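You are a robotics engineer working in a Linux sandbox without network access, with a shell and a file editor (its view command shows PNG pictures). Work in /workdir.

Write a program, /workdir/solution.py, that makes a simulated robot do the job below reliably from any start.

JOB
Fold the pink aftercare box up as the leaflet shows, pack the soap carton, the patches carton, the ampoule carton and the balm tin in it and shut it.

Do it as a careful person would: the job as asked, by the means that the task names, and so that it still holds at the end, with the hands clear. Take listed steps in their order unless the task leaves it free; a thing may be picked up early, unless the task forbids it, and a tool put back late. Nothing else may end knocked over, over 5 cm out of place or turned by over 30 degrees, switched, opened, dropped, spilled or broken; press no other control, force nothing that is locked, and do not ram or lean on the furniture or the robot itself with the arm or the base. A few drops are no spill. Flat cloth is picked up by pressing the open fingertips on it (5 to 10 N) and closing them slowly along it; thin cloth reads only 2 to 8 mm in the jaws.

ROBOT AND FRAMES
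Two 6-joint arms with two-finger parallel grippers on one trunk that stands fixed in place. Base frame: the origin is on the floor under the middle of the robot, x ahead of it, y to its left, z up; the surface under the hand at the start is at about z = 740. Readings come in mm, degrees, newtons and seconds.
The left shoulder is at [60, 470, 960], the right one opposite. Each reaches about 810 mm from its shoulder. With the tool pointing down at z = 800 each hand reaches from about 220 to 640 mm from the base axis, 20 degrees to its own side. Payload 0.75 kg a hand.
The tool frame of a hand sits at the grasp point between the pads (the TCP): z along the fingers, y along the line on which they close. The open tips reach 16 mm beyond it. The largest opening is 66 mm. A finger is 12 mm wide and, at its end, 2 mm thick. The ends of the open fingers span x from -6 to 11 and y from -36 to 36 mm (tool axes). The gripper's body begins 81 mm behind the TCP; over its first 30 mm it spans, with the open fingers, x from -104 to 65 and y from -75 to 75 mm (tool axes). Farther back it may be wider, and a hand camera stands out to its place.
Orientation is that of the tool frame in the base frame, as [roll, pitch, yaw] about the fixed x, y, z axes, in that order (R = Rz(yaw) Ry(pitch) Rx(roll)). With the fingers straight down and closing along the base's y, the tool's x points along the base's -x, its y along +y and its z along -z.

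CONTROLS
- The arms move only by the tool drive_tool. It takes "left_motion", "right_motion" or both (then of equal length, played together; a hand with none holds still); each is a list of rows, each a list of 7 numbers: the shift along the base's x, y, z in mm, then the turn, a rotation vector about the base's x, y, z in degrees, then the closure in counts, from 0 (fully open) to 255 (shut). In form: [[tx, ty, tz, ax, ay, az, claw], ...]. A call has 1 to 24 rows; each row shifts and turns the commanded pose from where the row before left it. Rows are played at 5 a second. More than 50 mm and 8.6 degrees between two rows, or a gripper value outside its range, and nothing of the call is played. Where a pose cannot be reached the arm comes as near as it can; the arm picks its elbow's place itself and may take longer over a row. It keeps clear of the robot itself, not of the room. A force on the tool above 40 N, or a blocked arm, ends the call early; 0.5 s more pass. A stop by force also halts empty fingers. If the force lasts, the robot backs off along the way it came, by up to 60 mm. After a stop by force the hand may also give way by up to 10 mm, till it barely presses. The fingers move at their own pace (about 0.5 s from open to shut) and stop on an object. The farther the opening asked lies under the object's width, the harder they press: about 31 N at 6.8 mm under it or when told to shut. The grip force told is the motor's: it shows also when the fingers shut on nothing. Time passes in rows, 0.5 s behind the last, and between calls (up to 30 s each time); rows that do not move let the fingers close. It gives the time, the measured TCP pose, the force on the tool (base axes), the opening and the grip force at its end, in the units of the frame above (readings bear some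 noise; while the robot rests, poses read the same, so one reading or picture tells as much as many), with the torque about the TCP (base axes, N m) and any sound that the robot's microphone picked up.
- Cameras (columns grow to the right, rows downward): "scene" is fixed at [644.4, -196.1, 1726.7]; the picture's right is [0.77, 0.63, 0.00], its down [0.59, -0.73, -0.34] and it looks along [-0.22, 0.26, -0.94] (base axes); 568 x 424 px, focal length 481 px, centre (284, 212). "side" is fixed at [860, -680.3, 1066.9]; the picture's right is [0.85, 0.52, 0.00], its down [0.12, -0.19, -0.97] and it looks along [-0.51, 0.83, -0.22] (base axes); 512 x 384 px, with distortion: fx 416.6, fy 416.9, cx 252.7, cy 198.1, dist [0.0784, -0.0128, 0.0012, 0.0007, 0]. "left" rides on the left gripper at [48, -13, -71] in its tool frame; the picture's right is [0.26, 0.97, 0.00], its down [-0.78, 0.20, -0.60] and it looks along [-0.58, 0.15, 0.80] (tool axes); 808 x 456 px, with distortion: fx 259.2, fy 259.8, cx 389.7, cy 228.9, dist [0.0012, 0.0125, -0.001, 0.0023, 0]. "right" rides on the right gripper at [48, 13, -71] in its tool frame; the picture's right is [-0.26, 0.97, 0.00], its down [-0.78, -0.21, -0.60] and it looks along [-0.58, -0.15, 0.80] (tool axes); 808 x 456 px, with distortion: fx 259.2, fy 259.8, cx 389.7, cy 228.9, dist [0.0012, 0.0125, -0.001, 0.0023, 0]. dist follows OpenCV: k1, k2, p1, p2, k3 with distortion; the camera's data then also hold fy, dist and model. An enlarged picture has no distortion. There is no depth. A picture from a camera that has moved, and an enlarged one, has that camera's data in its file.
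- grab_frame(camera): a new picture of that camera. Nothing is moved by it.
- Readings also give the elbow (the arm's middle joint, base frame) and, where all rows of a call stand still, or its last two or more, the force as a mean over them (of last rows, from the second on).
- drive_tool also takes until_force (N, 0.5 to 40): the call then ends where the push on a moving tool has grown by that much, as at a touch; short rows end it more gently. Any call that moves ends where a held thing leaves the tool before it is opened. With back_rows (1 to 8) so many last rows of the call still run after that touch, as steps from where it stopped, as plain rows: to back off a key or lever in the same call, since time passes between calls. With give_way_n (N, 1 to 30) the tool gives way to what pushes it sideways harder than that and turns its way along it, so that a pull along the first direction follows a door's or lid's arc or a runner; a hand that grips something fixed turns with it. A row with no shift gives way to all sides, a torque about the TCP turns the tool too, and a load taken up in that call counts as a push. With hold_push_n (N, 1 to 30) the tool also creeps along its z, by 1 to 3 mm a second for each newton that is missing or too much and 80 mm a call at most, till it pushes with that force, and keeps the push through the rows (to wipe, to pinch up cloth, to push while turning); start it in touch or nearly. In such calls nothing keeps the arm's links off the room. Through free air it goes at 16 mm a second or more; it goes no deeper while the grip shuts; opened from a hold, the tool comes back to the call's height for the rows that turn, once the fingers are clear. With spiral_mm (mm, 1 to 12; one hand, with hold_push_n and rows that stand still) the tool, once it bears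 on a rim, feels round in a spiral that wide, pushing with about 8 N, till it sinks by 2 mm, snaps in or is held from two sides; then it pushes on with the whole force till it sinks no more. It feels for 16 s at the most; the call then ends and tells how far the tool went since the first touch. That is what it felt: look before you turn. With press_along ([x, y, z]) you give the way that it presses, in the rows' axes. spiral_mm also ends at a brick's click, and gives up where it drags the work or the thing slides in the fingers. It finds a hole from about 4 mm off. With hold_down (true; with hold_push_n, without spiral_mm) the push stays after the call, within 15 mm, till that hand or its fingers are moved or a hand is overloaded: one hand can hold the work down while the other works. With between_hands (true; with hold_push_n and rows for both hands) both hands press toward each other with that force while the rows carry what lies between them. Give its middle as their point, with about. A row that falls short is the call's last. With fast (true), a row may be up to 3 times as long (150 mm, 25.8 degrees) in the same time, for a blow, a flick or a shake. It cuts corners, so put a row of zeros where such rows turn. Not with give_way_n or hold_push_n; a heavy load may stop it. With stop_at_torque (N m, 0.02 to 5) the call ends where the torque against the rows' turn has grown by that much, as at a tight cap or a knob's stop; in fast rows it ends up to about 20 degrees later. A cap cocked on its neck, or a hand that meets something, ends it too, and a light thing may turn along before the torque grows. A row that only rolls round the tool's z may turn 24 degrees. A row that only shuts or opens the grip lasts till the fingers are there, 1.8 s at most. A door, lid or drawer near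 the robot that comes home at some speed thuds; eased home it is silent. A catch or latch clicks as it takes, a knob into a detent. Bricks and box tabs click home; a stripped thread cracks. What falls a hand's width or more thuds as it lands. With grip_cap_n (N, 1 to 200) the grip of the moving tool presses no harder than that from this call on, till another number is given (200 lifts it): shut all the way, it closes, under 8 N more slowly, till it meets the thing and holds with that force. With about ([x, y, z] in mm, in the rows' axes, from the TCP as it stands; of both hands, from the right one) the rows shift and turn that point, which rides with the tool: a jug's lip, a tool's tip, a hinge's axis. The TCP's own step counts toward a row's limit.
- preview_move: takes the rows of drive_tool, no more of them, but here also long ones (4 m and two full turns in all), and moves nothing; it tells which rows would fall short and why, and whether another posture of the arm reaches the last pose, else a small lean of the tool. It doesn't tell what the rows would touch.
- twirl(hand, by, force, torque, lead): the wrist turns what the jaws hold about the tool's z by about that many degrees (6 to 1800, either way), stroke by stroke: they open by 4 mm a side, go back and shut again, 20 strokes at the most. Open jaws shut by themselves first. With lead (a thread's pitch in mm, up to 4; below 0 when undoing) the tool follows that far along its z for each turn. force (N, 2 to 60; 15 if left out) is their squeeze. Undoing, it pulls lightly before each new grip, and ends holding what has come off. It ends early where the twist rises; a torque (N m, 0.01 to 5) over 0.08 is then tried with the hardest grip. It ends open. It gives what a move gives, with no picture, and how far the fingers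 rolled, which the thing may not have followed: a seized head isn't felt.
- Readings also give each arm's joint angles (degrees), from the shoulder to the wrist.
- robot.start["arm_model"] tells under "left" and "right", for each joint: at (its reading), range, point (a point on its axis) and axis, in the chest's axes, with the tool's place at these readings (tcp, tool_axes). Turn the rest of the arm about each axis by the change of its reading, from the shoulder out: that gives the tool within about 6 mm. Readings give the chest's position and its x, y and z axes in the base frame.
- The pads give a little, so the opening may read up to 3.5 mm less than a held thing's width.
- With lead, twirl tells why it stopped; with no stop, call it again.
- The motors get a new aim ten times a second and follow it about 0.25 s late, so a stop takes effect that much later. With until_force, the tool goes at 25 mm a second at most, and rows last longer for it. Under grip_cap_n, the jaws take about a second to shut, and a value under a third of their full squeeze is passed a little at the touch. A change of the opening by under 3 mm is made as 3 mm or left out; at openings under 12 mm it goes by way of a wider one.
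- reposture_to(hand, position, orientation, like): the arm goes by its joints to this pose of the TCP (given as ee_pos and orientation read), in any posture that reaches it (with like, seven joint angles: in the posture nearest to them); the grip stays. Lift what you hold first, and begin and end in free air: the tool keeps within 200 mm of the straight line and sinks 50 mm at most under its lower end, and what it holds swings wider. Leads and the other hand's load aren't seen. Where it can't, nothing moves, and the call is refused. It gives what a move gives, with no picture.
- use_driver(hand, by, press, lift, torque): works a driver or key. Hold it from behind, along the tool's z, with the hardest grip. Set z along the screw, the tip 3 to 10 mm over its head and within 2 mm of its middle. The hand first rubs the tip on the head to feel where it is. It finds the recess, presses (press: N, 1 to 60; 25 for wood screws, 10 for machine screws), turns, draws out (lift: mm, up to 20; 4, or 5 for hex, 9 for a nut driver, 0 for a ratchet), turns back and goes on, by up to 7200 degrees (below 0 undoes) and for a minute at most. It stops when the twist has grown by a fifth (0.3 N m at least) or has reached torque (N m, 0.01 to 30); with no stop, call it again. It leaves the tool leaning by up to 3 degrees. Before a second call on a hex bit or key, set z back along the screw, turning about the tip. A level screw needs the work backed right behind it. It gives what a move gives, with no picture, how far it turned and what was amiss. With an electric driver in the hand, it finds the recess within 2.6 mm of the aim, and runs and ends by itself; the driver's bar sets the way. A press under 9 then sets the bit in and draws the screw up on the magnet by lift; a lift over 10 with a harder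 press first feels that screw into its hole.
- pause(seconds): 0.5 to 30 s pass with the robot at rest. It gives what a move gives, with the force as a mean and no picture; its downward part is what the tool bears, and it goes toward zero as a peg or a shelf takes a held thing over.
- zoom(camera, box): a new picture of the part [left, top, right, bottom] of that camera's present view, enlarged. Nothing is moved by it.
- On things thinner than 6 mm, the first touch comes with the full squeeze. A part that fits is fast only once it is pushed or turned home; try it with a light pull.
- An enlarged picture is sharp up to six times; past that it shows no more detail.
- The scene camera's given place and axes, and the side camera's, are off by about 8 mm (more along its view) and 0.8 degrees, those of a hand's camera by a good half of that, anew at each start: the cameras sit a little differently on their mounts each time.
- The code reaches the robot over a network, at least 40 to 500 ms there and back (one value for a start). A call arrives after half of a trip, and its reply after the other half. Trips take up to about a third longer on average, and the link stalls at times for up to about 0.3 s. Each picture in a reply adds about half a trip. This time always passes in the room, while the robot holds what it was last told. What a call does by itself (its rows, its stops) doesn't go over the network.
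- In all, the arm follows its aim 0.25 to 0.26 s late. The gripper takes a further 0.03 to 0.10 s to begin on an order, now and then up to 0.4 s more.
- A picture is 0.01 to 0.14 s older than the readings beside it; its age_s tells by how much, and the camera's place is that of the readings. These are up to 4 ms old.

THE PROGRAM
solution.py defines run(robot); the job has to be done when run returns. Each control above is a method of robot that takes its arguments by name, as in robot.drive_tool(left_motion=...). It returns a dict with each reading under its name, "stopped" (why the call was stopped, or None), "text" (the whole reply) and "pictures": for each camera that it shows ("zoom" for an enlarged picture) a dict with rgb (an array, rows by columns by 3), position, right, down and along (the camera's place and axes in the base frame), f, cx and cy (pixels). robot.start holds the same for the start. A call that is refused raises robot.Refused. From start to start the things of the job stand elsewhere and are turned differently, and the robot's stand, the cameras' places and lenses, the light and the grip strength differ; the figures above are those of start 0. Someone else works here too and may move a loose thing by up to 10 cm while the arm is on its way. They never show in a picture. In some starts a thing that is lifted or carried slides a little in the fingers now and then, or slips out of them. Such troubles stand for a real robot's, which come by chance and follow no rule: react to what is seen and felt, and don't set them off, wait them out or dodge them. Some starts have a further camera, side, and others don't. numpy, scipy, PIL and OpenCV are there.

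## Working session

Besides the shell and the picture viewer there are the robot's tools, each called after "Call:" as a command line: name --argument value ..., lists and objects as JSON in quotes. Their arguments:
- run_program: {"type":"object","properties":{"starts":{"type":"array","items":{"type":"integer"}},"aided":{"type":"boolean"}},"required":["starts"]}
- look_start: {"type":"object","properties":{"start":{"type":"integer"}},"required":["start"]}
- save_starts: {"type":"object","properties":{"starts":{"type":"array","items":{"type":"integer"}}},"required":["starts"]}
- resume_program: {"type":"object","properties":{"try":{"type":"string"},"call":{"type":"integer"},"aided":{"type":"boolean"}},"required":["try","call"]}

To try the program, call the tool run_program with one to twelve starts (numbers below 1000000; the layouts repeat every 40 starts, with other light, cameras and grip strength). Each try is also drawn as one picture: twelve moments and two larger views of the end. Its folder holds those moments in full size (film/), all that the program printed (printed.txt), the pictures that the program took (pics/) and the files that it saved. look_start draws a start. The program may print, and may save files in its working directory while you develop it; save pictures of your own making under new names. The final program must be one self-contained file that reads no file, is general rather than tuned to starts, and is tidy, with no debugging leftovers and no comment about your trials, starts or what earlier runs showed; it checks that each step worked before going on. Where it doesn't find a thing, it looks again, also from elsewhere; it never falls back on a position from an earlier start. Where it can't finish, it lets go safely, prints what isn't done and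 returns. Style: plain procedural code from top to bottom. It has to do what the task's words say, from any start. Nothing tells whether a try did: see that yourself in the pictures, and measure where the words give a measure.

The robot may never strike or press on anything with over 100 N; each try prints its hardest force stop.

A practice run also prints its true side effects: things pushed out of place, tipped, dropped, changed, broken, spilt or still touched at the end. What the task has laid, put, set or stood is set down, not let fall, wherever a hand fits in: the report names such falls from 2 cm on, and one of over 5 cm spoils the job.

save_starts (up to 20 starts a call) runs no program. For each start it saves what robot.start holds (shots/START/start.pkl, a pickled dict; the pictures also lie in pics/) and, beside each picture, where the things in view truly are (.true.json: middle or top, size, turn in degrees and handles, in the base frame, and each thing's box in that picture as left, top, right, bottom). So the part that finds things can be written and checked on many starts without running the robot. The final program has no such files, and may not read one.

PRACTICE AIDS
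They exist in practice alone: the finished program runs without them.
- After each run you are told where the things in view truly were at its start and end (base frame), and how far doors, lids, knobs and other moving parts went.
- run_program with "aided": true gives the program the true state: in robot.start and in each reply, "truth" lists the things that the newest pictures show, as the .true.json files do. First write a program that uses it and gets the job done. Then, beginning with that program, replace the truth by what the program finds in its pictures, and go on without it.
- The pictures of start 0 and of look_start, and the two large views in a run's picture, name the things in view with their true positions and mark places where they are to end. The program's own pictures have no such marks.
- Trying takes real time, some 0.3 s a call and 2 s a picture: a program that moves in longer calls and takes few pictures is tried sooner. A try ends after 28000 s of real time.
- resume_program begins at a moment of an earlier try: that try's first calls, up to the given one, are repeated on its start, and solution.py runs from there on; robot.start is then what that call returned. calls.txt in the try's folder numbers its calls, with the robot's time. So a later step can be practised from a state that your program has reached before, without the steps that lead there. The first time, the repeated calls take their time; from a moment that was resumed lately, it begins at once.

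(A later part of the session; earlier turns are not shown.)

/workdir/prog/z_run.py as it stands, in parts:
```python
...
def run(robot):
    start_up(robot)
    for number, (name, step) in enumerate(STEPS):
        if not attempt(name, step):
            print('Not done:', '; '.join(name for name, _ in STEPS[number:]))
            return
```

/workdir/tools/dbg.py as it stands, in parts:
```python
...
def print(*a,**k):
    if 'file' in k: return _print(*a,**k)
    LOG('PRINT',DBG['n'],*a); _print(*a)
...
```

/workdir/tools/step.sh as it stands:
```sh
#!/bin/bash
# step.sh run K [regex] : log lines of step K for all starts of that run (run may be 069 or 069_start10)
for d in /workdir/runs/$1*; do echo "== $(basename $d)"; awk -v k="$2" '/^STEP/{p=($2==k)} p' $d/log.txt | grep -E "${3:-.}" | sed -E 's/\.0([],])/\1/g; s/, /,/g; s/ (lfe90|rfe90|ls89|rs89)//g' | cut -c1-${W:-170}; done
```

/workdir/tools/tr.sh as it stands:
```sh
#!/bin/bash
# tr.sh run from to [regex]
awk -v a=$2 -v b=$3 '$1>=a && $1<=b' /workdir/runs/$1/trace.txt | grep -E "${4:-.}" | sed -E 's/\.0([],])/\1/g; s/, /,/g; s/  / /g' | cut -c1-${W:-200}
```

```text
truly, at the end (base frame, mm): pink aftercare box middle [351.0, 51.0, 741.0], turned -42.0 degrees; soap carton middle [347.0, 101.0, 753.0], turned -46.0 degrees; pink aftercare box inside top [353.0, 52.0, 743.0], turned -42.0 degrees; patches carton middle [402.0, 47.0, 752.0], turned -37.0 degrees; ampoule carton middle [373.0, 16.0, 752.0], turned -40.0 degrees; balm tin middle [313.0, 62.0, 752.0], turned -43.0 degrees; pink aftercare box left lid wing middle [331.0, 151.0, 838.0], turned to 88.5 degrees (shut 90.0, open 0.0); pink aftercare box lid flap middle [379.0, 81.0, 894.0], turned to 86.2 degrees (shut 90.0, open 0.0); pink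 aftercare box lid middle [405.0, 110.0, 841.0], turned to 55.2 degrees (shut 90.0, open 0.0); pink aftercare box left back ear middle [351.0, 138.0, 767.0], turned to 86.9 degrees (shut 90.0, open 0.0); pink aftercare box left side middle [287.0, 109.0, 767.0], turned to 89.5 degrees (shut 90.0, open 0.0); pink aftercare box back wall middle [406.0, 112.0, 762.0], turned to 51.9 degrees (shut 90.0, open 0.0); pink aftercare box right lid wing middle [454.0, 41.0, 838.0], turned to 87.9 degrees (shut 90.0, open 0.0); pink aftercare box right front ear middle [352.0, -35.0, 767.0], turned to 89.6 degrees (shut 90.0, open 0.0); pink aftercare box right back ear middle [438.0, 60.0, 767.0], turned to 86.9 degrees (shut 90.0, open 0.0); pink aftercare box left front ear middle [266.0, 42.0, 767.0], turned to 89.6 degrees (shut 90.0, open 0.0)
truly, parts that move: pink aftercare box right front ear turns from 90 (shut) to 0 (open) degrees: -0 at the start, -18.6 to 132.7 on the way, 89.6 at the end; pink aftercare box inner wall turns from 90 (shut) to 0 (open) degrees: -0 at the start, -0 to 120.3 on the way, 103.7 at the end; pink aftercare box back wall turns from 90 (shut) to 0 (open) degrees: -0 at the start, -1.7 to 90.5 on the way, 51.9 at the end; pink aftercare box wall top turns from 90 (shut) to 0 (open) degrees: -0 at the start, -0.4 to 85.4 on the way, 75.2 at the end; pink aftercare box left side turns from 90 (shut) to 0 (open) degrees: -0 at the start, -0 to 138.1 on the way, 89.5 at the end; pink aftercare box left back ear turns from 90 (shut) to 0 (open) degrees: 0 at the start, -7.2 to 143.8 on the way, 86.9 at the end; pink aftercare box right side turns from 90 (shut) to 0 (open) degrees: -0 at the start, -0 to 142.9 on the way, 89.5 at the end; pink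 aftercare box front wall turns from 90 (shut) to 0 (open) degrees: -0 at the start, -0.1 to 90.7 on the way, 89.7 at the end
Could not shut the lid: the box is not to be seen from near
Could not shut the lid: the lid meets resistance
Could not shut the lid: the lid meets resistance
Could not shut the lid: the box is not to be seen from near
Could not shut the lid: the lid meets resistance

start 55: the program ran to its end; ended at 2075 s after 966 calls; force stops 0; side effects: none; picture: runs/089_start55/film.png
truly, at the start (base frame, mm): pink aftercare box middle [341.0, 141.0, 741.0], turned -80.0 degrees; soap carton middle [468.0, -56.0, 758.0], turned -66.0 degrees; pink aftercare box inside top [342.0, 141.0, 743.0], turned -80.0 degrees; patches carton middle [609.0, -102.0, 757.0], turned -66.0 degrees; ampoule carton middle [568.0, -11.0, 757.0], turned -66.0 degrees; balm tin middle [509.0, -147.0, 757.0], turned -66.0 degrees; aftercare board middle [539.0, -79.0, 744.0], turned -66.0 degrees; pink aftercare box front wall middle [250.0, 125.0, 741.0], turned to -0.0 degrees (shut 90.0, open 0.0); pink aftercare box right side middle [360.0, 30.0, 741.0], turned to -0.0 degrees (shut 90.0, open 0.0); pink aftercare box left side middle [322.0, 251.0, 741.0], turned to -0.0 degrees (shut 90.0, open 0.0); pink aftercare box wall top middle [221.0, 120.0, 741.0], turned to -0.0 degrees (shut 90.0, open 0.0); pink aftercare box back wall middle [432.0, 157.0, 741.0], turned to -0.0 degrees (shut 90.0, open 0.0); pink aftercare box left front ear middle [231.0, 236.0, 741.0], turned to -0.0 degrees (shut 90.0, open 0.0); pink aftercare box right front ear middle [269.0, 15.0, 741.0], turned to -0.0 degrees (shut 90.0, open 0.0); pink aftercare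 box inner wall middle [193.0, 116.0, 741.0], turned to -0.0 degrees (shut 90.0, open 0.0); pink aftercare box right back ear middle [450.0, 46.0, 741.0], turned to 0.0 degrees (shut 90.0, open 0.0)
truly, at the end (base frame, mm): pink aftercare box middle [356.0, 48.0, 741.0], turned -45.0 degrees; soap carton middle [352.0, 91.0, 753.0], turned -45.0 degrees; pink aftercare box inside top [358.0, 50.0, 743.0], turned -45.0 degrees; patches carton middle [404.0, 36.0, 752.0], turned -43.0 degrees; ampoule carton middle [374.0, 3.0, 752.0], turned -44.0 degrees; balm tin middle [316.0, 57.0, 752.0], turned -56.0 degrees; pink aftercare box left lid wing middle [366.0, 174.0, 841.0], turned to 87.7 degrees (shut 90.0, open 0.0); pink aftercare box lid flap middle [432.0, 124.0, 911.0], turned to 51.5 degrees (shut 90.0, open 0.0); pink aftercare box lid middle [437.0, 128.0, 835.0], turned to 42.3 degrees (shut 90.0, open 0.0); pink aftercare box left back ear middle [362.0, 136.0, 768.0], turned to 84.9 degrees (shut 90.0, open 0.0); pink aftercare box left side middle [295.0, 110.0, 767.0], turned to 88.7 degrees (shut 90.0, open 0.0); pink aftercare box back wall middle [418.0, 109.0, 758.0], turned to 40.1 degrees (shut 90.0, open 0.0); pink aftercare box right lid wing middle [482.0, 57.0, 841.0], turned to 87.6 degrees (shut 90.0, open 0.0); pink aftercare box right front ear middle [352.0, -37.0, 768.0], turned to 89.6 degrees (shut 90.0, open 0.0); pink aftercare box left front ear middle [271.0, 45.0, 768.0], turned to 89.6 degrees (shut 90.0, open 0.0); pink aftercare box right back ear middle [444.0, 52.0, 768.0], turned to 86.6 degrees (shut 90.0, open 0.0)
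truly, parts that move: pink aftercare box front wall turns from 90 (shut) to 0 (open) degrees: -0 at the start, -0.3 to 90.5 on the way, 89.6 at the end; pink aftercare box right side turns from 90 (shut) to 0 (open) degrees: -0 at the start, -0 to 139.8 on the way, 88.7 at the end; pink aftercare box left side turns from 90 (shut) to 0 (open) degrees: -0 at the start, -0 to 141.9 on the way, 88.7 at the end; pink aftercare box wall top turns from 90 (shut) to 0 (open) degrees: -0 at the start, -0.4 to 83 on the way, 77.3 at the end; pink aftercare box back wall turns from 90 (shut) to 0 (open) degrees: -0 at the start, -1 to 90.5 on the way, 40.1 at the end; pink aftercare box left front ear turns from 90 (shut) to 0 (open) degrees: -0 at the start, -15.5 to 133.8 on the way, 89.6 at the end; pink aftercare box right front ear turns from 90 (shut) to 0 (open) degrees: -0 at the start, -11.2 to 132.1 on the way, 89.6 at the end; pink aftercare box inner wall turns from 90 (shut) to 0 (open) degrees: -0 at the start, -0 to 122.3 on the way, 101.7 at the end
Could not fold the left side up: the box is not to be seen from near
Could not shut the lid: the right hand meets resistance
Could not shut the lid: the box is not to be seen
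Could not shut the lid: the lid meets resistance
Could not shut the lid: the lid meets resistance
Could not shut the lid: the lid meets resistance
```

```bash
cd /workdir; for s in 45 46 47 48 49 50 51 52 53 54 55; do tools/step.sh 089_start$s 15 '.' | grep -v -e hold_front -e STEP | head -9 | cut -c1-170; done
```

```text
== 089_start45
 look 774 shut_lid r   265/0.88/0.6 [346,53,-42] err [2,1,-0] nudge 0.2 iw=95(101) fl=67(51)
 look 778 shut_lid l   175/0.97/0.9 [346,52,-42] err [2,0,-0] nudge 0.2 bw=39(38) lid=-2(-1) fl=52(51)
   swing_lid_over 786 ->  
 look 789 tuck_flap r  direct 173/0.84/0.6 [341,48,-42] err [2,1,1] nudge 0.1 lid=43(42)
PRINT 807 Could not shut the lid: the right hand meets resistance
 look 818 find_box l FAILED wide 86/0.50/1.0 [341,48,-42] err [-1,-1,1] nudge 0.0 bw=93(50) lid=85(43)
 look 821 find_box l FAILED wide 38/0.41/3.1 [341,48,-42] err [-1,-1,1] nudge 0.0 iw=95(101) lid=55(43) fl=51(56)
 look 824 find_box l FAILED wide 79/0.51/2.0 [341,48,-42] err [-1,-1,1] nudge 0.0 bw=91(37) lid=41(33)
== 089_start46
 look 728 shut_lid r  direct 260/0.86/0.6 [347,54,-42] err [4,2,1] nudge 0.1 fl=63(52)
 look 732 shut_lid l   193/0.95/0.8 [346,53,-43] err [3,1,0] nudge 0.4 bw=37(37) lid=-1(-1) fl=54(52)
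   swing_lid_over 740 ->  
 look 743 tuck_flap r  direct 177/0.71/0.6 [339,47,-42] err [3,3,1] nudge 0.2 lid=38(32)
PRINT 761 Could not shut the lid: the right hand meets resistance
 look 772 find_box l FAILED wide 107/0.67/1.4 [339,47,-42] err [-2,-4,2] nudge 0.0 bw=92(51) lid=87(45)
 look 775 find_box l FAILED wide 19/0.16/2.4 [339,47,-42] err [-2,-4,2] nudge 0.0 lid=62(45) fl=54(60)
 look 778 find_box l FAILED wide 80/0.54/2.1 [339,47,-42] err [-2,-4,2] nudge 0.0 bw=88(36) lid=38(34)
== 089_start47
 look 743 shut_lid r  direct 254/0.84/0.6 [344,55,-42] err [-3,0,0] nudge 0.2 fl=36(nan)
 look 747 shut_lid l   206/0.97/0.9 [344,54,-42] err [-3,-1,-0] nudge 0.3 bw=35(35) lid=-1(-1) fl=48(47)
   swing_lid_over 755 ->  
 look 758 tuck_flap r  direct 185/0.83/0.6 [337,50,-42] err [-4,1,1] nudge 0.2 rbe=84(90) lid=42(41)
PRINT 776 Could not shut the lid: the right hand meets resistance
 look 787 find_box l FAILED wide 81/0.52/1.5 [337,50,-42] err [-9,-2,1] nudge 0.0 bw=93(51) lid=85(44) fl=47(53)
 look 790 find_box l FAILED wide 42/0.39/1.2 [337,50,-42] err [-9,-2,1] nudge 0.0 lid=53(44) fl=47(53)
 look 793 find_box l FAILED wide 89/0.53/2.2 [337,50,-42] err [-9,-2,1] nudge 0.0 bw=89(38) lid=39(34)
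== 089_start48
 look 856 shut_lid r  direct 268/0.87/0.5 [349,54,-42] err [-7,2,1] nudge 0.1 wt=81(75) iw=96(104) fl=68(52)
 look 860 shut_lid l   184/0.98/0.8 [347,51,-42] err [-9,-1,1] nudge 0.8 wt=81(75) bw=39(37) lid=-3(-1) fl=54(52)
   swing_lid_over 868 ->  
 look 871 tuck_flap r FAILED wide 41/0.16/3.6 [347,51,-42] err [25,35,1] nudge 0.0 wt=81(75) iw=96(104) bw=90(70) lid=43(9)
   ~ tuck_flap 883 lid9 wt75 iw104 bw62 fw90 rbe87 lbe88 [313,4,-43,0]
   tuck_flap 885 ->  
 look 889 shut_lid l FAILED wide 26/0.35/2.5 [347,51,-42] err [35,47,1] nudge 0.0 wt=81(75) bw=92(46) lid=94(7) fl=85(54)
PRINT 889 Could not shut the lid: the box is not to be seen from near
== 089_start49
 look 779 shut_lid r   240/0.90/0.7 [346,55,-42] err [-2,6,1] nudge 0.1 fl=63(53)
 look 783 shut_lid l   220/0.96/0.8 [346,54,-42] err [-2,5,1] nudge 0.2 bw=39(38) lid=-2(-0) fl=55(53)
   swing_lid_over 791 ->  
 look 794 tuck_flap r FAILED wide 140/0.68/0.7 [346,54,-42] err [6,15,1] nudge 0.0 lid=46(36)
   ~ tuck_flap 806 wt80 iw100 fl87 bw90 lid93 fw90 lbe90 rbe90 [342,39,-43,0]
   tuck_flap 808 ->  
 look 812 shut_lid l   93/0.94/2.4 [341,44,-43] err [-1,5,0] nudge 0.1 bw=83(88) lid=96(93) fl=85(87)
 look 816 settle_front r   155/0.97/0.7 [340,46,-42] err [-2,7,1] nudge 0.3 
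== 089_start50
 look 762 shut_lid r  direct 233/0.83/0.7 [343,55,-42] err [-4,3,0] nudge 0.1 fl=57(45)
 look 766 shut_lid l   194/0.98/0.9 [344,55,-42] err [-3,3,0] nudge 0.2 bw=39(39) lid=-2(-0) fl=46(45)
   swing_lid_over 774 ->  
 look 777 tuck_flap r   174/0.93/0.7 [338,51,-41] err [-5,3,1] nudge 0.1 lid=46(46)
   ~ tuck_flap 789 wt80 iw100 fl84 fw90 bw88 lid95 lbe90 rbe90 [341,44,-42,0]
   tuck_flap 791 ->  
 look 795 shut_lid l   94/0.99/2.3 [342,47,-42] err [1,3,0] nudge 0.0 bw=84(88) lid=95(95) fl=85(nan)
 look 799 settle_front r   154/0.97/0.7 [337,49,-42] err [-4,5,-0] nudge 0.4 
== 089_start51
 look 811 shut_lid r  direct 246/0.85/0.6 [348,53,-42] err [-1,5,1] nudge 0.3 fl=52(54)
 look 815 shut_lid l   199/0.97/0.8 [348,50,-43] err [-1,2,0] nudge 0.5 bw=39(38) lid=-2(-0) fl=55(54)
   swing_lid_over 823 ->  
 look 826 tuck_flap r  direct 167/0.71/0.7 [340,45,-43] err [-1,6,1] nudge 0.2 lid=41(32)
   ~ tuck_flap 838 wt80 fl10 iw99 bw88 fw90 lid89 rbe90 lbe90 [349,49,-44,0]
   tuck_flap 840 ->  
 look 844 shut_lid l   130/0.98/1.8 [343,49,-45] err [-6,-0,-1] nudge 0.3 bw=52(50) lid=51(52) fl=29(30)
 look 848 shut_lid r   225/0.93/0.7 [348,55,-44] err [-1,6,0] nudge 0.2 fl=32(30)
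== 089_start52
 look 789 shut_lid r  direct 261/0.86/0.6 [349,55,-42] err [3,-2,-1] nudge 0.2 iw=95(100) fl=62(54)
 look 793 shut_lid l   177/0.98/0.9 [350,54,-42] err [4,-3,-1] nudge 0.1 bw=39(37) lid=-3(-1) fl=56(54)
   swing_lid_over 801 ->  
 look 804 tuck_flap r   180/0.94/0.7 [348,56,-42] err [4,0,-0] nudge 0.5 lid=51(50)
   ~ tuck_flap 816 wt79 iw100 fl85 fw90 bw88 lid95 rbe91 lbe91 [343,54,-42,0]
   tuck_flap 818 ->  
 look 822 shut_lid l   88/0.95/2.2 [348,51,-43] err [5,-3,-1] nudge 0.1 iw=95(100) bw=84(88) lid=95(95) fl=85(nan)
 look 826 settle_front r   159/0.97/0.6 [346,53,-43] err [3,-1,-1] nudge 0.5 iw=95(100)
== 089_start53
 look 760 shut_lid r  direct 246/0.81/0.6 [350,55,-42] err [3,1,-0] nudge 0.2 fl=27(nan)
 look 764 shut_lid l   206/0.96/0.9 [350,54,-42] err [3,0,-0] nudge 0.3 bw=36(36) lid=-0(-1) fl=45(45)
   swing_lid_over 772 ->  
 look 775 tuck_flap r  direct 165/0.85/0.7 [348,53,-42] err [3,-0,-0] nudge 0.1 rbe=84(90) lid=48(47)
   ~ tuck_flap 786 wt80 iw99 fl85 fw90 bw88 lid95 lbe90 rbe90 [344,49,-42,0]
   tuck_flap 788 ->  
 look 792 shut_lid l   96/0.98/2.3 [352,50,-42] err [8,1,-0] nudge 0.1 rbe=84(90) bw=84(88) lid=95(95) fl=85(nan)
 look 796 settle_front r   156/0.97/0.6 [347,52,-42] err [3,3,-0] nudge 0.6 
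== 089_start54
 look 798 shut_lid r  direct 262/0.86/0.6 [348,54,-42] err [-3,3,1] nudge 0.2 fl=57(44)
 look 802 shut_lid l   218/0.96/0.8 [348,50,-42] err [-3,-1,1] nudge 0.7 bw=41(38) lid=-4(-0) fl=47(44)
   swing_lid_over 810 ->  
 look 813 tuck_flap r FAILED wide 45/0.17/3.6 [348,50,-42] err [28,34,1] nudge 0.0 bw=90(73) lid=43(11)
   ~ tuck_flap 824 lid11 bw60 wt80 iw99 rbe87 lbe87 fw90 [307,-2,-42,0]
   tuck_flap 826 ->  
 look 830 shut_lid l FAILED wide 25/0.22/2.1 [348,50,-42] err [42,52,-0] nudge 0.0 bw=88(46) lid=94(9) fl=85(65)
PRINT 830 Could not shut the lid: the box is not to be seen from near
== 089_start55
 look 811 shut_lid r  direct 254/0.85/0.7 [348,53,-42] err [-3,-2,0] nudge 0.2 iw=95(102) fl=60(nan)
 look 815 shut_lid l   162/0.96/0.9 [348,52,-42] err [-3,-3,-0] nudge 0.2 bw=37(36) lid=-2(-0) fl=51(49)
   swing_lid_over 823 ->  
 look 826 tuck_flap r  direct 166/0.75/0.7 [343,50,-43] err [-4,-1,0] nudge 0.3 rbe=85(90) lid=41(40)
PRINT 844 Could not shut the lid: the right hand meets resistance
 look 855 find_box l FAILED wide 79/0.42/1.5 [343,50,-43] err [-7,-4,0] nudge 0.0 iw=95(102) bw=92(50) lid=85(43) fl=51(57)
 look 858 find_box l FAILED wide 38/0.40/1.1 [343,50,-43] err [-7,-4,0] nudge 0.0 iw=95(102) lid=53(43) fl=51(57)
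 look 861 find_box l FAILED wide 90/0.51/2.2 [343,50,-43] err [-7,-4,0] nudge 0.0 bw=90(37) lid=44(33)
```

```bash
cd /workdir && for s in 45 46 48 50 51 52 54; do echo "== $s"; n=$(tools/step.sh 089_start$s 15 'swing_lid' | grep swing | head -1 | awk '{print $2}'); W=230 tools/tr.sh 089_start$s $((n-4)) $((n+2)); done; cat tools/pics.py
```

```text
== 45
782 swing_lid_over r [0.8,-74,33.1] off [0.9,-1,-0.9] F [2,-7,2] w 22.9/24 g 0.0
783 swing_lid_over l [-0.2,213.8,40.6] off [-0.2,-1.5,1.8] F [11,5,-4] w 46.4/46 g 0.1
784 swing_lid_over l [-1,67.1,62] off [-1.1,12,6] F [2,4,2] w 65.8/66 g 0.1
785 swing_lid_over l [-0.8,58.9,55.1] off [-0.9,3.9,-0.9] F [3,3,5] w 66.1/66 g 0.0
786 swing_lid_over l [-0.9,55.9,59.3] off [-1.1,4.6,-0.8] F [7,5,-4] w 54.8/55 g 0.1
787 tuck_flap r [1.4,-125.8,130.8] off [1.4,-1,0.7] F [-0,-0,-4] w 66.1/66 g 0.0
788 look l [-1.1,50.5,61] off [-1.2,-0.8,0.8] F [7,2,-2] w 55.1/55 g 0.1 r [1.4,-126.3,130.6] off [1.4,-1.4,0.6] F [1,1,-4] w 66.1/66 g 0.1
== 46
736 swing_lid_over r [0.1,-73.6,30.1] off [0.1,-0.6,-3.9] F [1,-7,2] w 23.2/24 g 0.0
737 swing_lid_over l [0.7,215,36.5] off [0.7,-2.7,2.2] F [9,5,-4] w 45.9/46 g 0.1
738 swing_lid_over l [-0.1,68.3,61.7] off [-0.2,13.2,5.7] F [0,4,2] w 65.5/66 g 0.1
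739 swing_lid_over l [-0.1,59.4,56.3] off [-0.2,4.4,0.2] F [1,3,4] w 65.8/66 g 0.0
740 swing_lid_over l [0.1,56.6,59.4] off [0,5.3,-0.8] F [6,4,-3] w 54.3/55 g 0.0
741 tuck_flap r [1.7,-123.4,128] off [1.7,1.5,-2] F [2,-1,-4] w 66.1/66 g 0.0
742 look l [0,51,61.2] off [0,-0.4,1] F [5,1,-2] w 54.6/55 g 0.6 r [1.7,-123.5,128] off [1.7,1.4,-2] F [1,-1,-5] w 66.1/66 g 0.0
== 48
864 swing_lid_over r [-2.3,-72,33] off [-2.2,1,-1] F [2,-6,2] w 24.3/24 g 0.0
865 swing_lid_over l [1,214.1,37.3] off [1.1,-2.8,2.3] F [12,5,-5] w 45.9/46 g 0.0
866 swing_lid_over l [-0.5,68.6,62.7] off [-0.6,13.5,6.7] F [1,4,4] w 65.6/66 g 0.1
867 swing_lid_over l [-0.2,65.6,55.4] off [-0.4,10.6,-0.7] F [3,6,3] w 65.6/66 g 0.0
868 swing_lid_over l [1.2,62,60.4] off [0.9,10.8,0.2] F [10,6,-2] w 55.1/55 g 0.0
869 tuck_flap r [-0.9,-121.8,131.3] off [-0.9,3.1,1.3] F [1,-0,-3] w 65.9/66 g 0.0
870 look l [-0.3,49.9,60.4] off [-0.3,-1.4,0.2] F [8,3,-4] w 55.4/55 g 0.1 r [-1,-122.1,131.7] off [-1,2.9,1.7] F [0,-1,-4] w 65.9/66 g 0.0
== 50
770 swing_lid_over r [-2.2,-76.5,32.6] off [-2.2,-3.5,-1.4] F [0,-6,2] w 23.8/24 g 0.1
771 swing_lid_over l [-0.9,212.5,40.7] off [-0.9,-2.6,1.6] F [9,5,-2] w 45.8/46 g 0.0
772 swing_lid_over l [-1.2,65.3,61.7] off [-1.3,10.3,5.7] F [1,3,3] w 65.8/66 g 0.0
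773 swing_lid_over l [-1.6,57.8,54.6] off [-1.7,2.9,-1.6] F [1,3,5] w 66.1/66 g 0.1
774 swing_lid_over l [-1,54.4,59.8] off [-1.1,3.2,-0.4] F [8,4,-4] w 54.9/55 g 0.1
775 tuck_flap r [-1.2,-125.8,131.1] off [-1.1,-0.8,1.1] F [-1,-0,-4] w 66.1/66 g 0.1
776 look l [-1.2,50.4,61] off [-1.3,-0.8,0.7] F [8,3,-2] w 55.3/55 g 0.5 r [-1.1,-126.2,131.3] off [-1,-1.2,1.3] F [-0,-1,-3] w 66.1/66 g 0.0
== 51
819 swing_lid_over r [-0.2,-74.4,33.1] off [-0.1,-1.3,-0.9] F [2,-6,2] w 24.5/24 g 0.0
820 swing_lid_over l [-0.2,212.9,39.5] off [-0.1,-2.3,0.4] F [11,5,-3] w 45.9/46 g 0.1
821 swing_lid_over l [-1.5,69.1,60.8] off [-1.6,14,4.8] F [2,4,4] w 65.4/66 g 0.0
822 swing_lid_over l [-1.4,59.9,55.2] off [-1.5,4.9,-0.9] F [-0,4,5] w 65.7/66 g 0.5
823 swing_lid_over l [-0.9,56.5,58.3] off [-1,5.2,-1.9] F [7,5,-4] w 54.6/55 g 0.0
824 tuck_flap r [-0.1,-125,130.7] off [-0,-0.1,0.7] F [1,-0,-5] w 66.0/66 g 0.1
825 look l [-0.6,50.5,60.1] off [-0.7,-0.7,-0.1] F [7,3,-3] w 55.2/55 g 0.1 r [-0.2,-125.4,131] off [-0.1,-0.4,1] F [1,-0,-4] w 66.0/66 g 0.1
== 52
797 swing_lid_over r [-0.9,-73,33.6] off [-0.9,0.1,-0.3] F [0,-6,1] w 24.1/24 g 0.0
798 swing_lid_over l [4.1,212.5,35.8] off [4.3,-3.6,-0.7] F [10,5,-4] w 45.9/46 g 0.1
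799 swing_lid_over l [3.4,61.2,61] off [3.4,6.1,5] F [1,2,4] w 65.9/66 g 0.0
800 swing_lid_over l [3.2,53.9,53.4] off [3.2,-1,-2.7] F [-0,3,4] w 66.1/66 g 0.2
801 swing_lid_over l [2.7,51.2,57.4] off [2.7,-0,-3] F [3,2,-3] w 54.9/55 g 0.0
802 tuck_flap r [1.6,-122.7,131.7] off [1.5,2.4,1.7] F [0,0,-3] w 65.5/66 g 0.0
803 look l [2.7,48.3,58.9] off [2.8,-2.9,-1.4] F [6,3,-2] w 55.3/55 g 0.4 r [1.7,-123.1,132.2] off [1.6,1.9,2.2] F [-0,0,-4] w 65.5/66 g 0.0
== 54
806 swing_lid_over r [-2.8,-73.9,34.2] off [-2.8,-0.9,0.2] F [2,-6,2] w 25.5/24 g 0.1
807 swing_lid_over l [-1.6,211.5,40.6] off [-1.5,-3.9,3.1] F [10,4,-4] w 45.9/46 g 0.1
808 swing_lid_over l [-2.3,69.1,63.3] off [-2.4,14.1,7.3] F [1,4,3] w 65.5/66 g 0.0
809 swing_lid_over l [-1.5,65.1,56.5] off [-1.7,10.1,0.5] F [-0,6,4] w 65.5/66 g 0.1
810 swing_lid_over l [-0.8,61.2,60.9] off [-1,10,0.7] F [6,6,-4] w 54.8/55 g 0.1
811 tuck_flap r [-3.7,-122.8,131.1] off [-3.7,2.2,1.1] F [2,-1,-4] w 65.9/66 g 0.0
812 look l [-2,51.3,61.7] off [-2,-0,1.5] F [8,2,-3] w 55.1/55 g 0.1 r [-3.9,-122.7,131.8] off [-3.9,2.3,1.8] F [1,1,-3] w 65.9/66 g 0.0
# pics.py run n1 n2 ... : sheet of the pictures taken at these (program) call numbers -> /tmp/a.png
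import sys; A=sys.argv[1:]; sys.argv=sys.argv[:1]
exec(open('/workdir/tools/show.py').read())
ims=[]
for a in A:
    if '_' in a: d='/workdir/runs/'+a; continue
    im=cv2.imread(picfile(d,int(a)))[:,:,::-1].copy(); im=cv2.resize(im,(520,int(520*im.shape[0]/im.shape[1]))); cv2.putText(im,a,(5,20),0,.7,(255,0,0),2); ims.append(im)
util.sheet(ims,'/tmp/a.png',2 if len(ims)<5 else 3,1.0)
```

```bash
cd /workdir && python - <<'EOF'
from PIL import Image
import glob
def pic(run,n):
    import subprocess
    subprocess.run(['python','tools/pics.py',run,str(n)],capture_output=True); return Image.open('/tmp/a.png').copy()
ims=[pic('089_start46',743),pic('089_start52',804),pic('089_start48',871),pic('089_start45',789)]
print([i.size for i in ims])
W=Image.new('RGB',(1616,912))
for k,i in enumerate(ims): W.paste(i.crop((0,0,808,456)),((k%2)*808,(k//2)*456))
W.save('/tmp/b.png')
EOF
```

```text
[(1040, 293), (1040, 293), (1040, 293), (1040, 293)]
```

View /tmp/b.png

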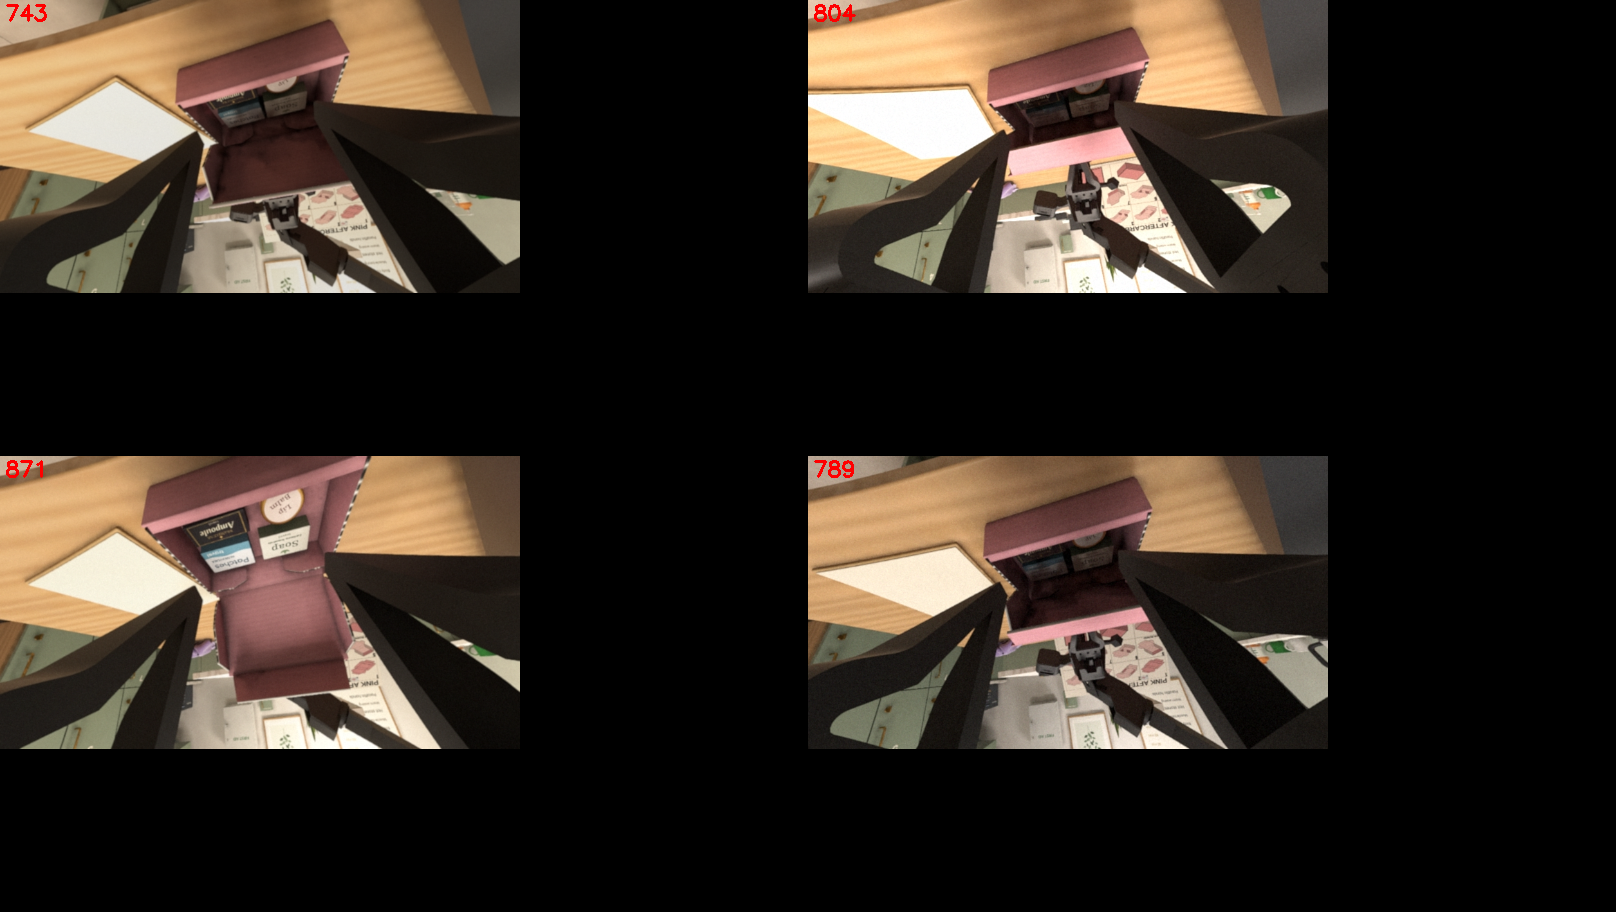

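```bash
cd /workdir && for s in 45 47 55 49 50 53; do echo "== $s"; n=$(tools/step.sh 089_start$s 15 'swing_lid' | grep swing | head -1 | awk '{print $2}'); W=130 tools/tr.sh 089_start$s $((n+4)) $((n+12)); done; cat exp/j_shut_A.txt | head -70; cat exp/peekshut.py
```

```text
== 45
790 tuck_flap r [0.3,-17.2,166.2] off [0.2,-2.1,-1.1] F [3,-12,-2] w 42.9/44 g 0.0
791 tuck_flap r [0.9,-10.9,124.4] off [0.7,-0.8,-1.6] F [2,-14,3] w 43.5/44 g 1.4
792 bear_down r [3.8,-20.6,100.4] off [3.7,2.7,4.7] F [-2,8,1] w 43.5/44 g 2.2
793 bear_down r [3.7,-22.2,97.9] off [3.5,1.2,2.2] F [0,-2,5] w 43.5/44 g 1.4
794 bear_down r [3.3,-24.4,87.9] off [3.2,0.5,1.7] F [-2,6,2] w 43.5/44 g 2.1
795 bear_down r [2.5,-26.8,80.3] off [2.4,0.7,2.2] F [-2,7,2] w 43.2/44 g 0.7
796 bear_down r [1.4,-28.4,78.8] off [1.3,1.7,7.2] F [1,3,5] w 43.5/44 g 0.7
797 bear_down r [1.2,-28.4,78.5] off [1.2,1.6,6.9] F [1,2,7] w 43.5/44 g 2.2
798 bear_down r [1.3,-28.5,78.5] off [1.2,1.5,6.9] F [3,-4,7] w 43.5/44 g 1.8
== 47
759 tuck_flap r [-0.7,-14.8,168.7] off [-0.8,-1.9,-2.7] F [3,-14,-2] w 44.1/44 g 0.2
760 tuck_flap r [-0.8,-9.5,124.5] off [-0.9,-1.1,-4] F [3,-15,0] w 44.4/44 g 1.0
761 bear_down r [2.8,-19.4,101.6] off [2.7,3.8,5.9] F [-3,10,2] w 44.4/44 g 1.6
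762 bear_down r [2.7,-23.8,91.4] off [2.6,-0.4,-4.3] F [2,-3,4] w 44.4/44 g 0.6
763 bear_down r [2.6,-22.9,88.3] off [2.5,1.8,2.1] F [-2,9,2] w 44.4/44 g 0.7
764 bear_down r [1.6,-25.8,80] off [1.6,1.6,1.7] F [-3,9,0] w 44.4/44 g 0.7
765 bear_down r [-0.3,-28.6,77.4] off [-0.3,1.5,5.8] F [-1,6,2] w 44.4/44 g 0.9
766 bear_down r [-0.6,-28.7,76.9] off [-0.5,1.4,5.3] F [2,-9,12] w 44.4/44 g 1.0
767 bear_down r [-0.5,-28.7,76.9] off [-0.5,1.4,5.3] F [2,-5,12] w 44.4/44 g 1.2
== 55
827 tuck_flap r [-1.9,-12.6,170.9] off [-1.9,-1.6,-1.1] F [3,-13,-1] w 43.7/44 g 0.0
828 tuck_flap r [-1.5,-6.3,128.9] off [-1.6,0.5,-1.5] F [2,-15,1] w 44.5/44 g 1.5
829 bear_down r [1.5,-19.4,99.9] off [1.4,3.9,4.2] F [-3,10,2] w 44.5/44 g 1.6
830 bear_down r [1.6,-21.5,96.5] off [1.5,1.9,0.8] F [-1,-1,5] w 44.3/44 g 1.0
831 bear_down r [1.2,-23.6,87.5] off [1.2,1.2,1.2] F [-2,8,0] w 44.4/44 g 2.0
832 bear_down r [1,-25.9,80.6] off [1.1,1.6,2.4] F [-1,6,2] w 44.2/44 g 0.4
833 bear_down r [0.3,-27.4,79.1] off [0.4,2.7,7.5] F [-0,4,6] w 44.5/44 g 2.0
834 bear_down r [0.3,-27.4,78.7] off [0.3,2.5,7.1] F [2,-5,10] w 44.7/44 g 2.4
835 bear_down r [0.3,-27.4,78.7] off [0.3,2.5,7.1] F [1,-3,11] w 44.5/44 g 2.0
== 49
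795 tuck_flap r [-1.1,-30.7,145.9] off [-1,-2.3,-1.1] F [2,-12,-1] w 43.0/44 g 0.7
796 tuck_flap r [-1.2,-20.1,108] off [-1.2,0.9,-0.4] F [-1,-2,2] w 43.2/44 g 1.7
797 bear_down r [0.3,-20,103.3] off [0.3,3.2,7.5] F [-4,10,4] w 43.2/44 g 1.3
798 bear_down r [-0.1,-20.5,99.4] off [-0.1,2.8,3.7] F [-1,-2,9] w 43.6/44 g 2.8
799 bear_down r [0.5,-22.5,94.8] off [0.5,1,-1] F [-1,0,7] w 43.6/44 g 2.2
800 bear_down r [1.7,-22.8,88] off [1.7,2,1.7] F [-2,7,3] w 43.4/44 g 2.0
801 bear_down r [1.8,-25.8,80.5] off [1.8,1.7,2.3] F [-2,8,3] w 43.4/44 g 1.5
802 bear_down r [1.6,-29,72.5] off [1.6,1.2,1] F [-1,7,1] w 43.6/44 g 2.2
803 bear_down r [1.3,-32.5,65.3] off [1.3,0.4,0.6] F [-2,8,0] w 43.6/44 g 2.8
== 50
778 tuck_flap r [-1.3,-22.3,161.7] off [-1.3,-2.2,-1.3] F [3,-12,-1] w 44.1/44 g 0.1
779 tuck_flap r [-0.7,-15.5,118.1] off [-0.7,-1.4,-2.2] F [-0,-8,2] w 44.4/44 g 2.6
780 bear_down r [0.9,-22.2,99.6] off [0.8,1.2,3.8] F [-3,9,1] w 44.4/44 g 0.9
781 bear_down r [0.9,-23.6,95.2] off [0.9,-0.2,-0.6] F [-2,3,4] w 44.4/44 g 1.3
782 bear_down r [0.9,-23.9,90.2] off [0.9,0.9,3.9] F [-2,7,2] w 44.4/44 g 1.7
783 bear_down r [1,-23.9,89.6] off [0.9,0.9,3.4] F [1,-5,4] w 44.4/44 g 1.4
784 bear_down r [0.9,-27.2,78.2] off [0.8,0.2,0] F [-2,7,1] w 44.4/44 g 1.8
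785 bear_down r [0.6,-29.5,71.1] off [0.5,0.7,-0.5] F [-1,9,-1] w 44.8/44 g 2.5
786 bear_down r [0.8,-32,66.6] off [0.8,0.7,1.8] F [-2,9,-0] w 44.1/44 g 0.8
== 53
776 tuck_flap r [-2.8,-21.7,160.4] off [-2.7,0.7,0] F [4,-14,-2] w 43.9/44 g 0.2
777 tuck_flap r [-1.8,-13.6,116.6] off [-1.8,2.3,-0.9] F [2,-17,0] w 44.6/44 g 1.9
778 bear_down r [-1,-18.6,100.7] off [-1,4.7,4.9] F [-4,11,2] w 44.4/44 g 1.3
779 bear_down r [-0.8,-21.8,94] off [-0.8,1.7,-1.8] F [-1,-7,3] w 44.4/44 g 1.5
780 bear_down r [-0.3,-21.7,89.8] off [-0.2,3.2,3.5] F [-5,10,1] w 44.4/44 g 2.2
781 bear_down r [-0.5,-24.3,79.2] off [-0.5,3.3,1] F [-4,8,-0] w 44.4/44 g 2.0
782 bear_down r [0.3,-26.6,72.2] off [0.3,3.7,0.6] F [-3,7,-0] w 44.6/44 g 1.5
783 bear_down r [0,-28.9,64.8] off [0.1,4.1,0.1] F [-3,10,-0] w 45.1/44 g 3.3
784 tuck_flap r [0.4,-47.3,48.1] off [0.4,1.2,-0.7] F [-1,3,12] w 65.3/66 g 0.1


# ---------------------------------------------------------------- shutting the lid

SHUTTING_PLACE = (365, 85, -42)
SHUT_LID = {'back wall': 88.0, 'lid': 92.0, 'flap': 87.0, 'left wing': 90.0, 'right wing': 90.0,
            'left back ear': 90.0, 'right back ear': 90.0}


def corner_pose(total, wall=90, push=0, off=(0, 0, 0)):
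    """The left hand's front finger lies on the lid, and its rear one comes to stand behind the back wall."""
    tilt = np.interp(total, (50, 100, 143, 160, 180), (40, 46, 51, 41, 28))
    r = np.interp(total, (95, 135), (85, 48))
    out = 2.5 + max(0, (123 - r) * np.tan(np.radians(115 - tilt - total))) * (total < 100)
    width = min(OPEN, (68.5 - lid_point(90, max(total, 137), 48, 2.5)[1]) / cosd(tilt))
    return pose(lid_point(wall, total, r, out) + off, lean(0, -tilt), (-1, 0, 0), width, -1, push * slope(total + 90))


def front_pose(y, z):
    return pose((0, y, z), lean(0, 30), (0, -1, 0), 24)


def tuck_pose(total, flap, out=0, r=30, push=0):
    """The right hand's tips lie against the flap, r from its crease."""
    inward = slope(total + flap + 90)
    tip = lid_point(90, total, 123.2) + r * slope(total + flap) - (1.2 + out) * inward
    tip -= 5 * slope(30) * np.clip(inward @ slope(30) / 0.3, -1, 1)
    return pose(tip, lean(0, 30), (0, -1, 0), 24, push=push * inward)


def swing_lid_over():
    """The right hand keeps the box from sliding while the left pushes the lid over, and holds it there."""
    wall, start = lid_angles()
    rise('left', 220)
    travel('left', corner_pose(start, wall, off=(0, 32, 100)))
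    travel('right', front_pose(-95, 100))
    go(right=front_pose(-90, 34))
    go(30, right=front_pose(-73, 34))
    go(left=[corner_pose(start, wall, off=(0, 32, 5)), corner_pose(start, wall, off=8 * slope(start - 90))])
    go(50, left=[corner_pose(total, np.interp(total, (start, 110, 130), (wall, 78, 90)), 1.5)
                 for total in (start, 60, 70, 80, 90, 100, 110, 120, 130, 137, 143) if total >= start])


def tuck_flap():
    """The right hand bends the flap and guides it in behind the front wall; the left then presses the lid home."""
    flap = state['angles']['flap']
    go(right=[front_pose(-115, 50), tuck_pose(143, flap, 30, 70), tuck_pose(143, flap, 20)])
    go(40, right=[tuck_pose(143, now, push=max(0, now - flap) / 12) for now in np.linspace(flap, 100, 5)])
    stages = [(150, 148, 104, 30), (156, 153, 108, 30), (161, 158, 109, 30), (165, 162, 106, 28), (169, 166, 102, 22)]
    play({'left': commands_for('left', [corner_pose(total, push=4) for total, _, _, _ in stages], 200, rows=2),
          'right': commands_for('right', [tuck_pose(total, now, r=r, push=5) for _, total, now, r in stages], 200, rows=2)})
    go(60, right=[tuck_pose(166, 102, 15, 22), tuck_pose(166, 102, 50, 0)])
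    go(30, left=[corner_pose(total, push=5) for total in (172, 176, 180)] + [corner_pose(182, push=12)])
    wait(4)
    go(30, left=[corner_pose(180), corner_pose(180, off=(0, 5, 30))])
    go(left=corner_pose(180, off=(0, 5, 150)))
    state['angles'].update(SHUT_LID)


def shut_lid():
    for _ in range(3):
        park('left')
        shift_box(*SHUTTING_PLACE, 15)
        approach('right', lambda: front_pose(-110, 130)._replace(width=OPEN))
        park('right')
        look_at_lid(still=True)
        swing_lid_over()
        tuck_flap()
        park('right')
        wait(5)
TRIES=1
_go=go
def go(speed=120,cap=None,**paths):
    f=sys._getframe(1).f_code.co_name
    if f=='swing_lid_over' and speed==50:
        P=paths['left']
        for i in range(0,len(P),3): _go(speed,cap,left=P[i:i+3]); peek(f,(0,20,70),170)
        return
    _go(speed,cap,**paths)
    if f=='tuck_flap': peek(f,(0,-20,60),130)
```

```bash
cd /workdir && tools/step.sh 089_start51 15 'look|PRINT' | sed -n '6,16p' | cut -c1-150; grep swing runs/089_start51/trace.txt | sed -n '6,12p' | cut -c1-120;  tools/step.sh 089_start55 15 'look|PRINT' | grep -v FAILED | sed -n '7,14p' | cut -c1-150; grep swing runs/089_start55/trace.txt | sed -n '7,12p' | cut -c1-120; ls runs/089_start51/film; sed -n 1,80p prog/b_vision.py
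```

```text
 look 844 shut_lid l   130/0.98/1.8 [343,49,-45] err [-6,-0,-1] nudge 0.3 bw=52(50) lid=51(52) fl=29(30)
 look 848 shut_lid r   225/0.93/0.7 [348,55,-44] err [-1,6,0] nudge 0.2 fl=32(30)
 look 852 shut_lid l   114/0.99/2.4 [348,52,-44] err [-1,3,-0] nudge 0.5 bw=51(50) lid=53(52) fl=28(30)
PRINT 859 Could not shut the lid: the lid meets resistance
 look 870 find_box l   209/0.98/1.2 [346,44,-45] err [-5,-4,-0] nudge 0.3 bw=51(51) lid=54(53) fl=27(30)
 look 875 shut_lid r   224/0.95/0.6 [349,52,-44] err [-2,4,1] nudge 0.2 fl=33(30)
 look 879 shut_lid l   111/0.99/2.5 [350,49,-45] err [-1,1,0] nudge 0.5 bw=51(51) lid=55(53) fl=27(30)
PRINT 886 Could not shut the lid: the lid meets resistance
 look 897 find_box l   212/0.98/1.2 [346,42,-45] err [-7,-4,-0] nudge 0.3 bw=50(51) lid=54(53) fl=28(30)
 look 902 shut_lid r   230/0.95/0.6 [351,50,-45] err [-2,4,0] nudge 0.2 fl=32(30)
 look 906 shut_lid l   111/0.99/2.5 [352,47,-45] err [-1,1,-0] nudge 0.5 bw=50(51) lid=56(53) fl=28(30)
823 swing_lid_over  l [-0.9,56.5,58.3] off [-1,5.2,-1.9] F [7,5,-4] w 54.6/55 g 0.0
855 swing_lid_over  r [0.5,-91.9,32.3] off [0.5,-1.8,-1.7] F [2,-5,3] w 23.9/24 g 0.1
856 swing_lid_over  r [-0.1,-73.4,32.5] off [-0,-0.4,-1.5] F [3,-6,2] w 23.9/24 g 0.1
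857 swing_lid_over  l [-1.2,109.2,87.7] off [-1.2,-1.2,0.8] F [9,4,-4] w 45.9/46 g 0.0
858 swing_lid_over  l [2.2,67.6,75] off [1.8,12.9,18.7] F [-6,9,21] w 66.0/66 g 1.0
859 swing_lid_over  l [3.5,65.8,76] off [3,14.7,15.8] F [2,8,9] w 56.1/55 g 1.7
882 swing_lid_over  r [1.3,-92,32.1] off [1.3,-1.9,-1.9] F [2,-4,3] w 24.2/24 g 0.1
PRINT 868 Could not shut the lid: the box is not to be seen
 look 889 find_box l  direct 145/0.75/1.1 [344,47,-43] err [-6,-7,-0] nudge 0.2 bw=92(19) lid=87(28)
 look 894 shut_lid r  direct 106/0.70/0.7 [346,50,-43] err [-4,-4,0] nudge 0.1 iw=95(102) fl=60(52)
 look 898 shut_lid l  direct 155/0.75/1.6 [347,49,-43] err [-3,-5,-0] nudge 0.1 bw=19(27) lid=44(32) fl=61(52)
PRINT 905 Could not shut the lid: the lid meets resistance
 look 916 find_box l  direct 203/0.91/0.9 [350,41,-44] err [-2,-10,-1] nudge 0.7 iw=95(102) bw=47(40) lid=35(42) fl=51(52)
 look 921 shut_lid r   238/0.92/0.7 [348,52,-43] err [-4,1,-0] nudge 0.5 iw=95(102) fl=59(52)
 look 925 shut_lid l   151/0.96/2.1 [348,50,-44] err [-4,-1,-1] nudge 0.3 bw=44(40) lid=37(42) fl=52(52)
901 swing_lid_over  r [-2,-93.5,31.7] off [-2,-3.4,-2.2] F [2,-4,3] w 24.2/24 g 0.0
902 swing_lid_over  r [-1.5,-73.6,32.5] off [-1.5,-0.5,-1.5] F [2,-5,2] w 24.2/24 g 0.0
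903 swing_lid_over  l [3.7,185.6,72.8] off [3.8,-0.5,2.4] F [11,3,-3] w 45.9/46 g 0.1
904 swing_lid_over  l [8.6,69.9,77] off [8.1,15.2,20.7] F [-4,10,21] w 66.0/66 g 0.2
905 swing_lid_over  l [10.2,68.9,76.2] off [9.6,17.8,16] F [5,8,7] w 55.9/55 g 1.4
928 swing_lid_over  r [-1.5,-92.4,30.6] off [-1.4,-2.3,-3.4] F [1,-5,3] w 24.0/24 g 0.1
00_0s.png
01_56s.png
02_112s.png
03_183s.png
04_294s.png
05_470s.png
06_722s.png
07_892s.png
08_1102s.png
09_1363s.png
10_1678s.png
11_2038s.png

# ---------------------------------------------------------------- pictures

def to_pixels(view, points):
    """Where points given in the camera's axes show, and whether they lie within the picture."""
    depth = np.maximum(points[..., 2], 1.0)
    x, y = np.clip(points[..., 0] / depth, -3, 3), np.clip(points[..., 1] / depth, -3, 3)
    k1, k2, p1, p2, k3 = view['dist']
    r2 = x * x + y * y
    radial = 1 + r2 * (k1 + r2 * (k2 + r2 * k3))
    u = view['f'] * (x * radial + 2 * p1 * x * y + p2 * (r2 + 2 * x * x)) + view['cx']
    v = view['fy'] * (y * radial + 2 * p2 * x * y + p1 * (r2 + 2 * y * y)) + view['cy']
    height, width = view['rgb'].shape[:2]
    inside = (points[..., 2] > 15) & (r2 < 3.6) & (u > 3) & (u < width - 4) & (v > 3) & (v < height - 4)
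    return np.stack([u, v], -1), inside


def to_rays(view, pixels):
    matrix = np.array([[view['f'], 0, view['cx']], [0, view['fy'], view['cy']], [0, 0, 1]])
    xy = cv2.undistortPoints(np.asarray(pixels, float).reshape(-1, 1, 2), matrix, view['dist'])[:, 0]
    return np.c_[xy, np.ones(len(xy))]


def sample(image, pixels):
    return map_coordinates(image, [pixels[..., 1], pixels[..., 0]], order=1, mode='nearest')


def make_view(picture, R, t):
    """A picture with its camera's axes and place, and the maps that the fits work on."""
    view = dict(rgb=picture['rgb'], R=R, t=t, f=picture['f'], fy=picture.get('fy', picture['f']),
                cx=picture['cx'], cy=picture['cy'], dist=np.array(picture.get('dist', [0.0] * 5), float))
    smooth = cv2.GaussianBlur(picture['rgb'].astype(np.float32), (0, 0), 0.8)
    red, green, blue = np.moveaxis(smooth, 2, 0)
    view['light'] = light = smooth.max(2)
    # red clips first in a bright picture; on card and wood alike it lies a third above green
    red = np.maximum(red, green * (1 + np.clip(np.minimum(red - 246, (256 - green) / 3) / 20, 0, 0.33)) * (red > 246))
    # about 0.7 for the card, lit or shaded, and about 0 for wood and greys
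    colour = red - smooth.min(2)
    view['pink'] = np.clip((red + blue - 2 * green) / (colour + 15), 0, 0.8) * (blue < red)
    view['card'] = np.clip((view['pink'] - 0.35) / 0.15, -1, 1)
    view['open'] = np.ones_like(light)
    # the robot's own dark parts hide what is behind them
    dark = (light < 0.48 * np.percentile(light, 85)) & (cv2.blur(colour, (5, 5)) < 0.3 * light + 4)
    hide(view, cv2.morphologyEx(dark.astype(np.uint8), cv2.MORPH_OPEN, np.ones((9, 9), np.uint8)))
    # what is burnt out to white may be anything
    hide(view, cv2.morphologyEx((smooth.min(2) > 243).astype(np.uint8), cv2.MORPH_OPEN, np.ones((5, 5), np.uint8)))
    return view


def hide(view, mask):
    """Takes these pixels, and a margin round them, out of the fits."""
    view['open'] *= 1 - cv2.dilate(mask, np.ones((7, 7), np.uint8))
    view['card'] *= view['open']


def find_steps(image, valid, pixels, normals, reach):
    """Along each normal, the offset and the size of the best drop in the image within the reach."""
    s = np.arange(-reach - 1.5, reach + 1.6, 0.5)
    line = pixels[:, None] + normals[:, None] * s[:, None]
    value, usable = sample(image, line), sample(valid, line) > 0.99
    drop = np.maximum(value[:, :-6] - value[:, 6:], 0) * (usable[:, :-6] & usable[:, 6:])
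    s = s[3:-3]
    best = np.argmax(drop * (1 - 0.5 * (s / reach) ** 2), 1)
    weight = drop ** 2 * np.exp(-0.5 * ((s - s[best][:, None]) / 1.5) ** 2) + 1e-12
    return (weight * s).sum(1) / weight.sum(1), drop[np.arange(len(best)), best]


def edge_normals(view, points, along, outward):
    """Pixels of edge points (camera axes), whether they show, and the edges' normals in the picture."""
    pixels, inside = to_pixels(view, points)
    tangent = to_pixels(view, points + 0.5 * along)[0] - pixels
    normals = tangent[:, ::-1] * (1, -1) / (np.linalg.norm(tangent, axis=1)[:, None] + 1e-9)
    side = ((to_pixels(view, points + 0.5 * outward)[0] - pixels) * normals).sum(1)
    return pixels, inside, normals * np.sign(side)[:, None]


def normal_gradient(view, points, normals):
    """How far an edge shifts in the picture, across itself, per mm that its point moves."""
    pixels = to_pixels(view, points)[0]
    return np.stack([((to_pixels(view, points + 0.1 * step)[0] - pixels) * normals).sum(1) * 10
```

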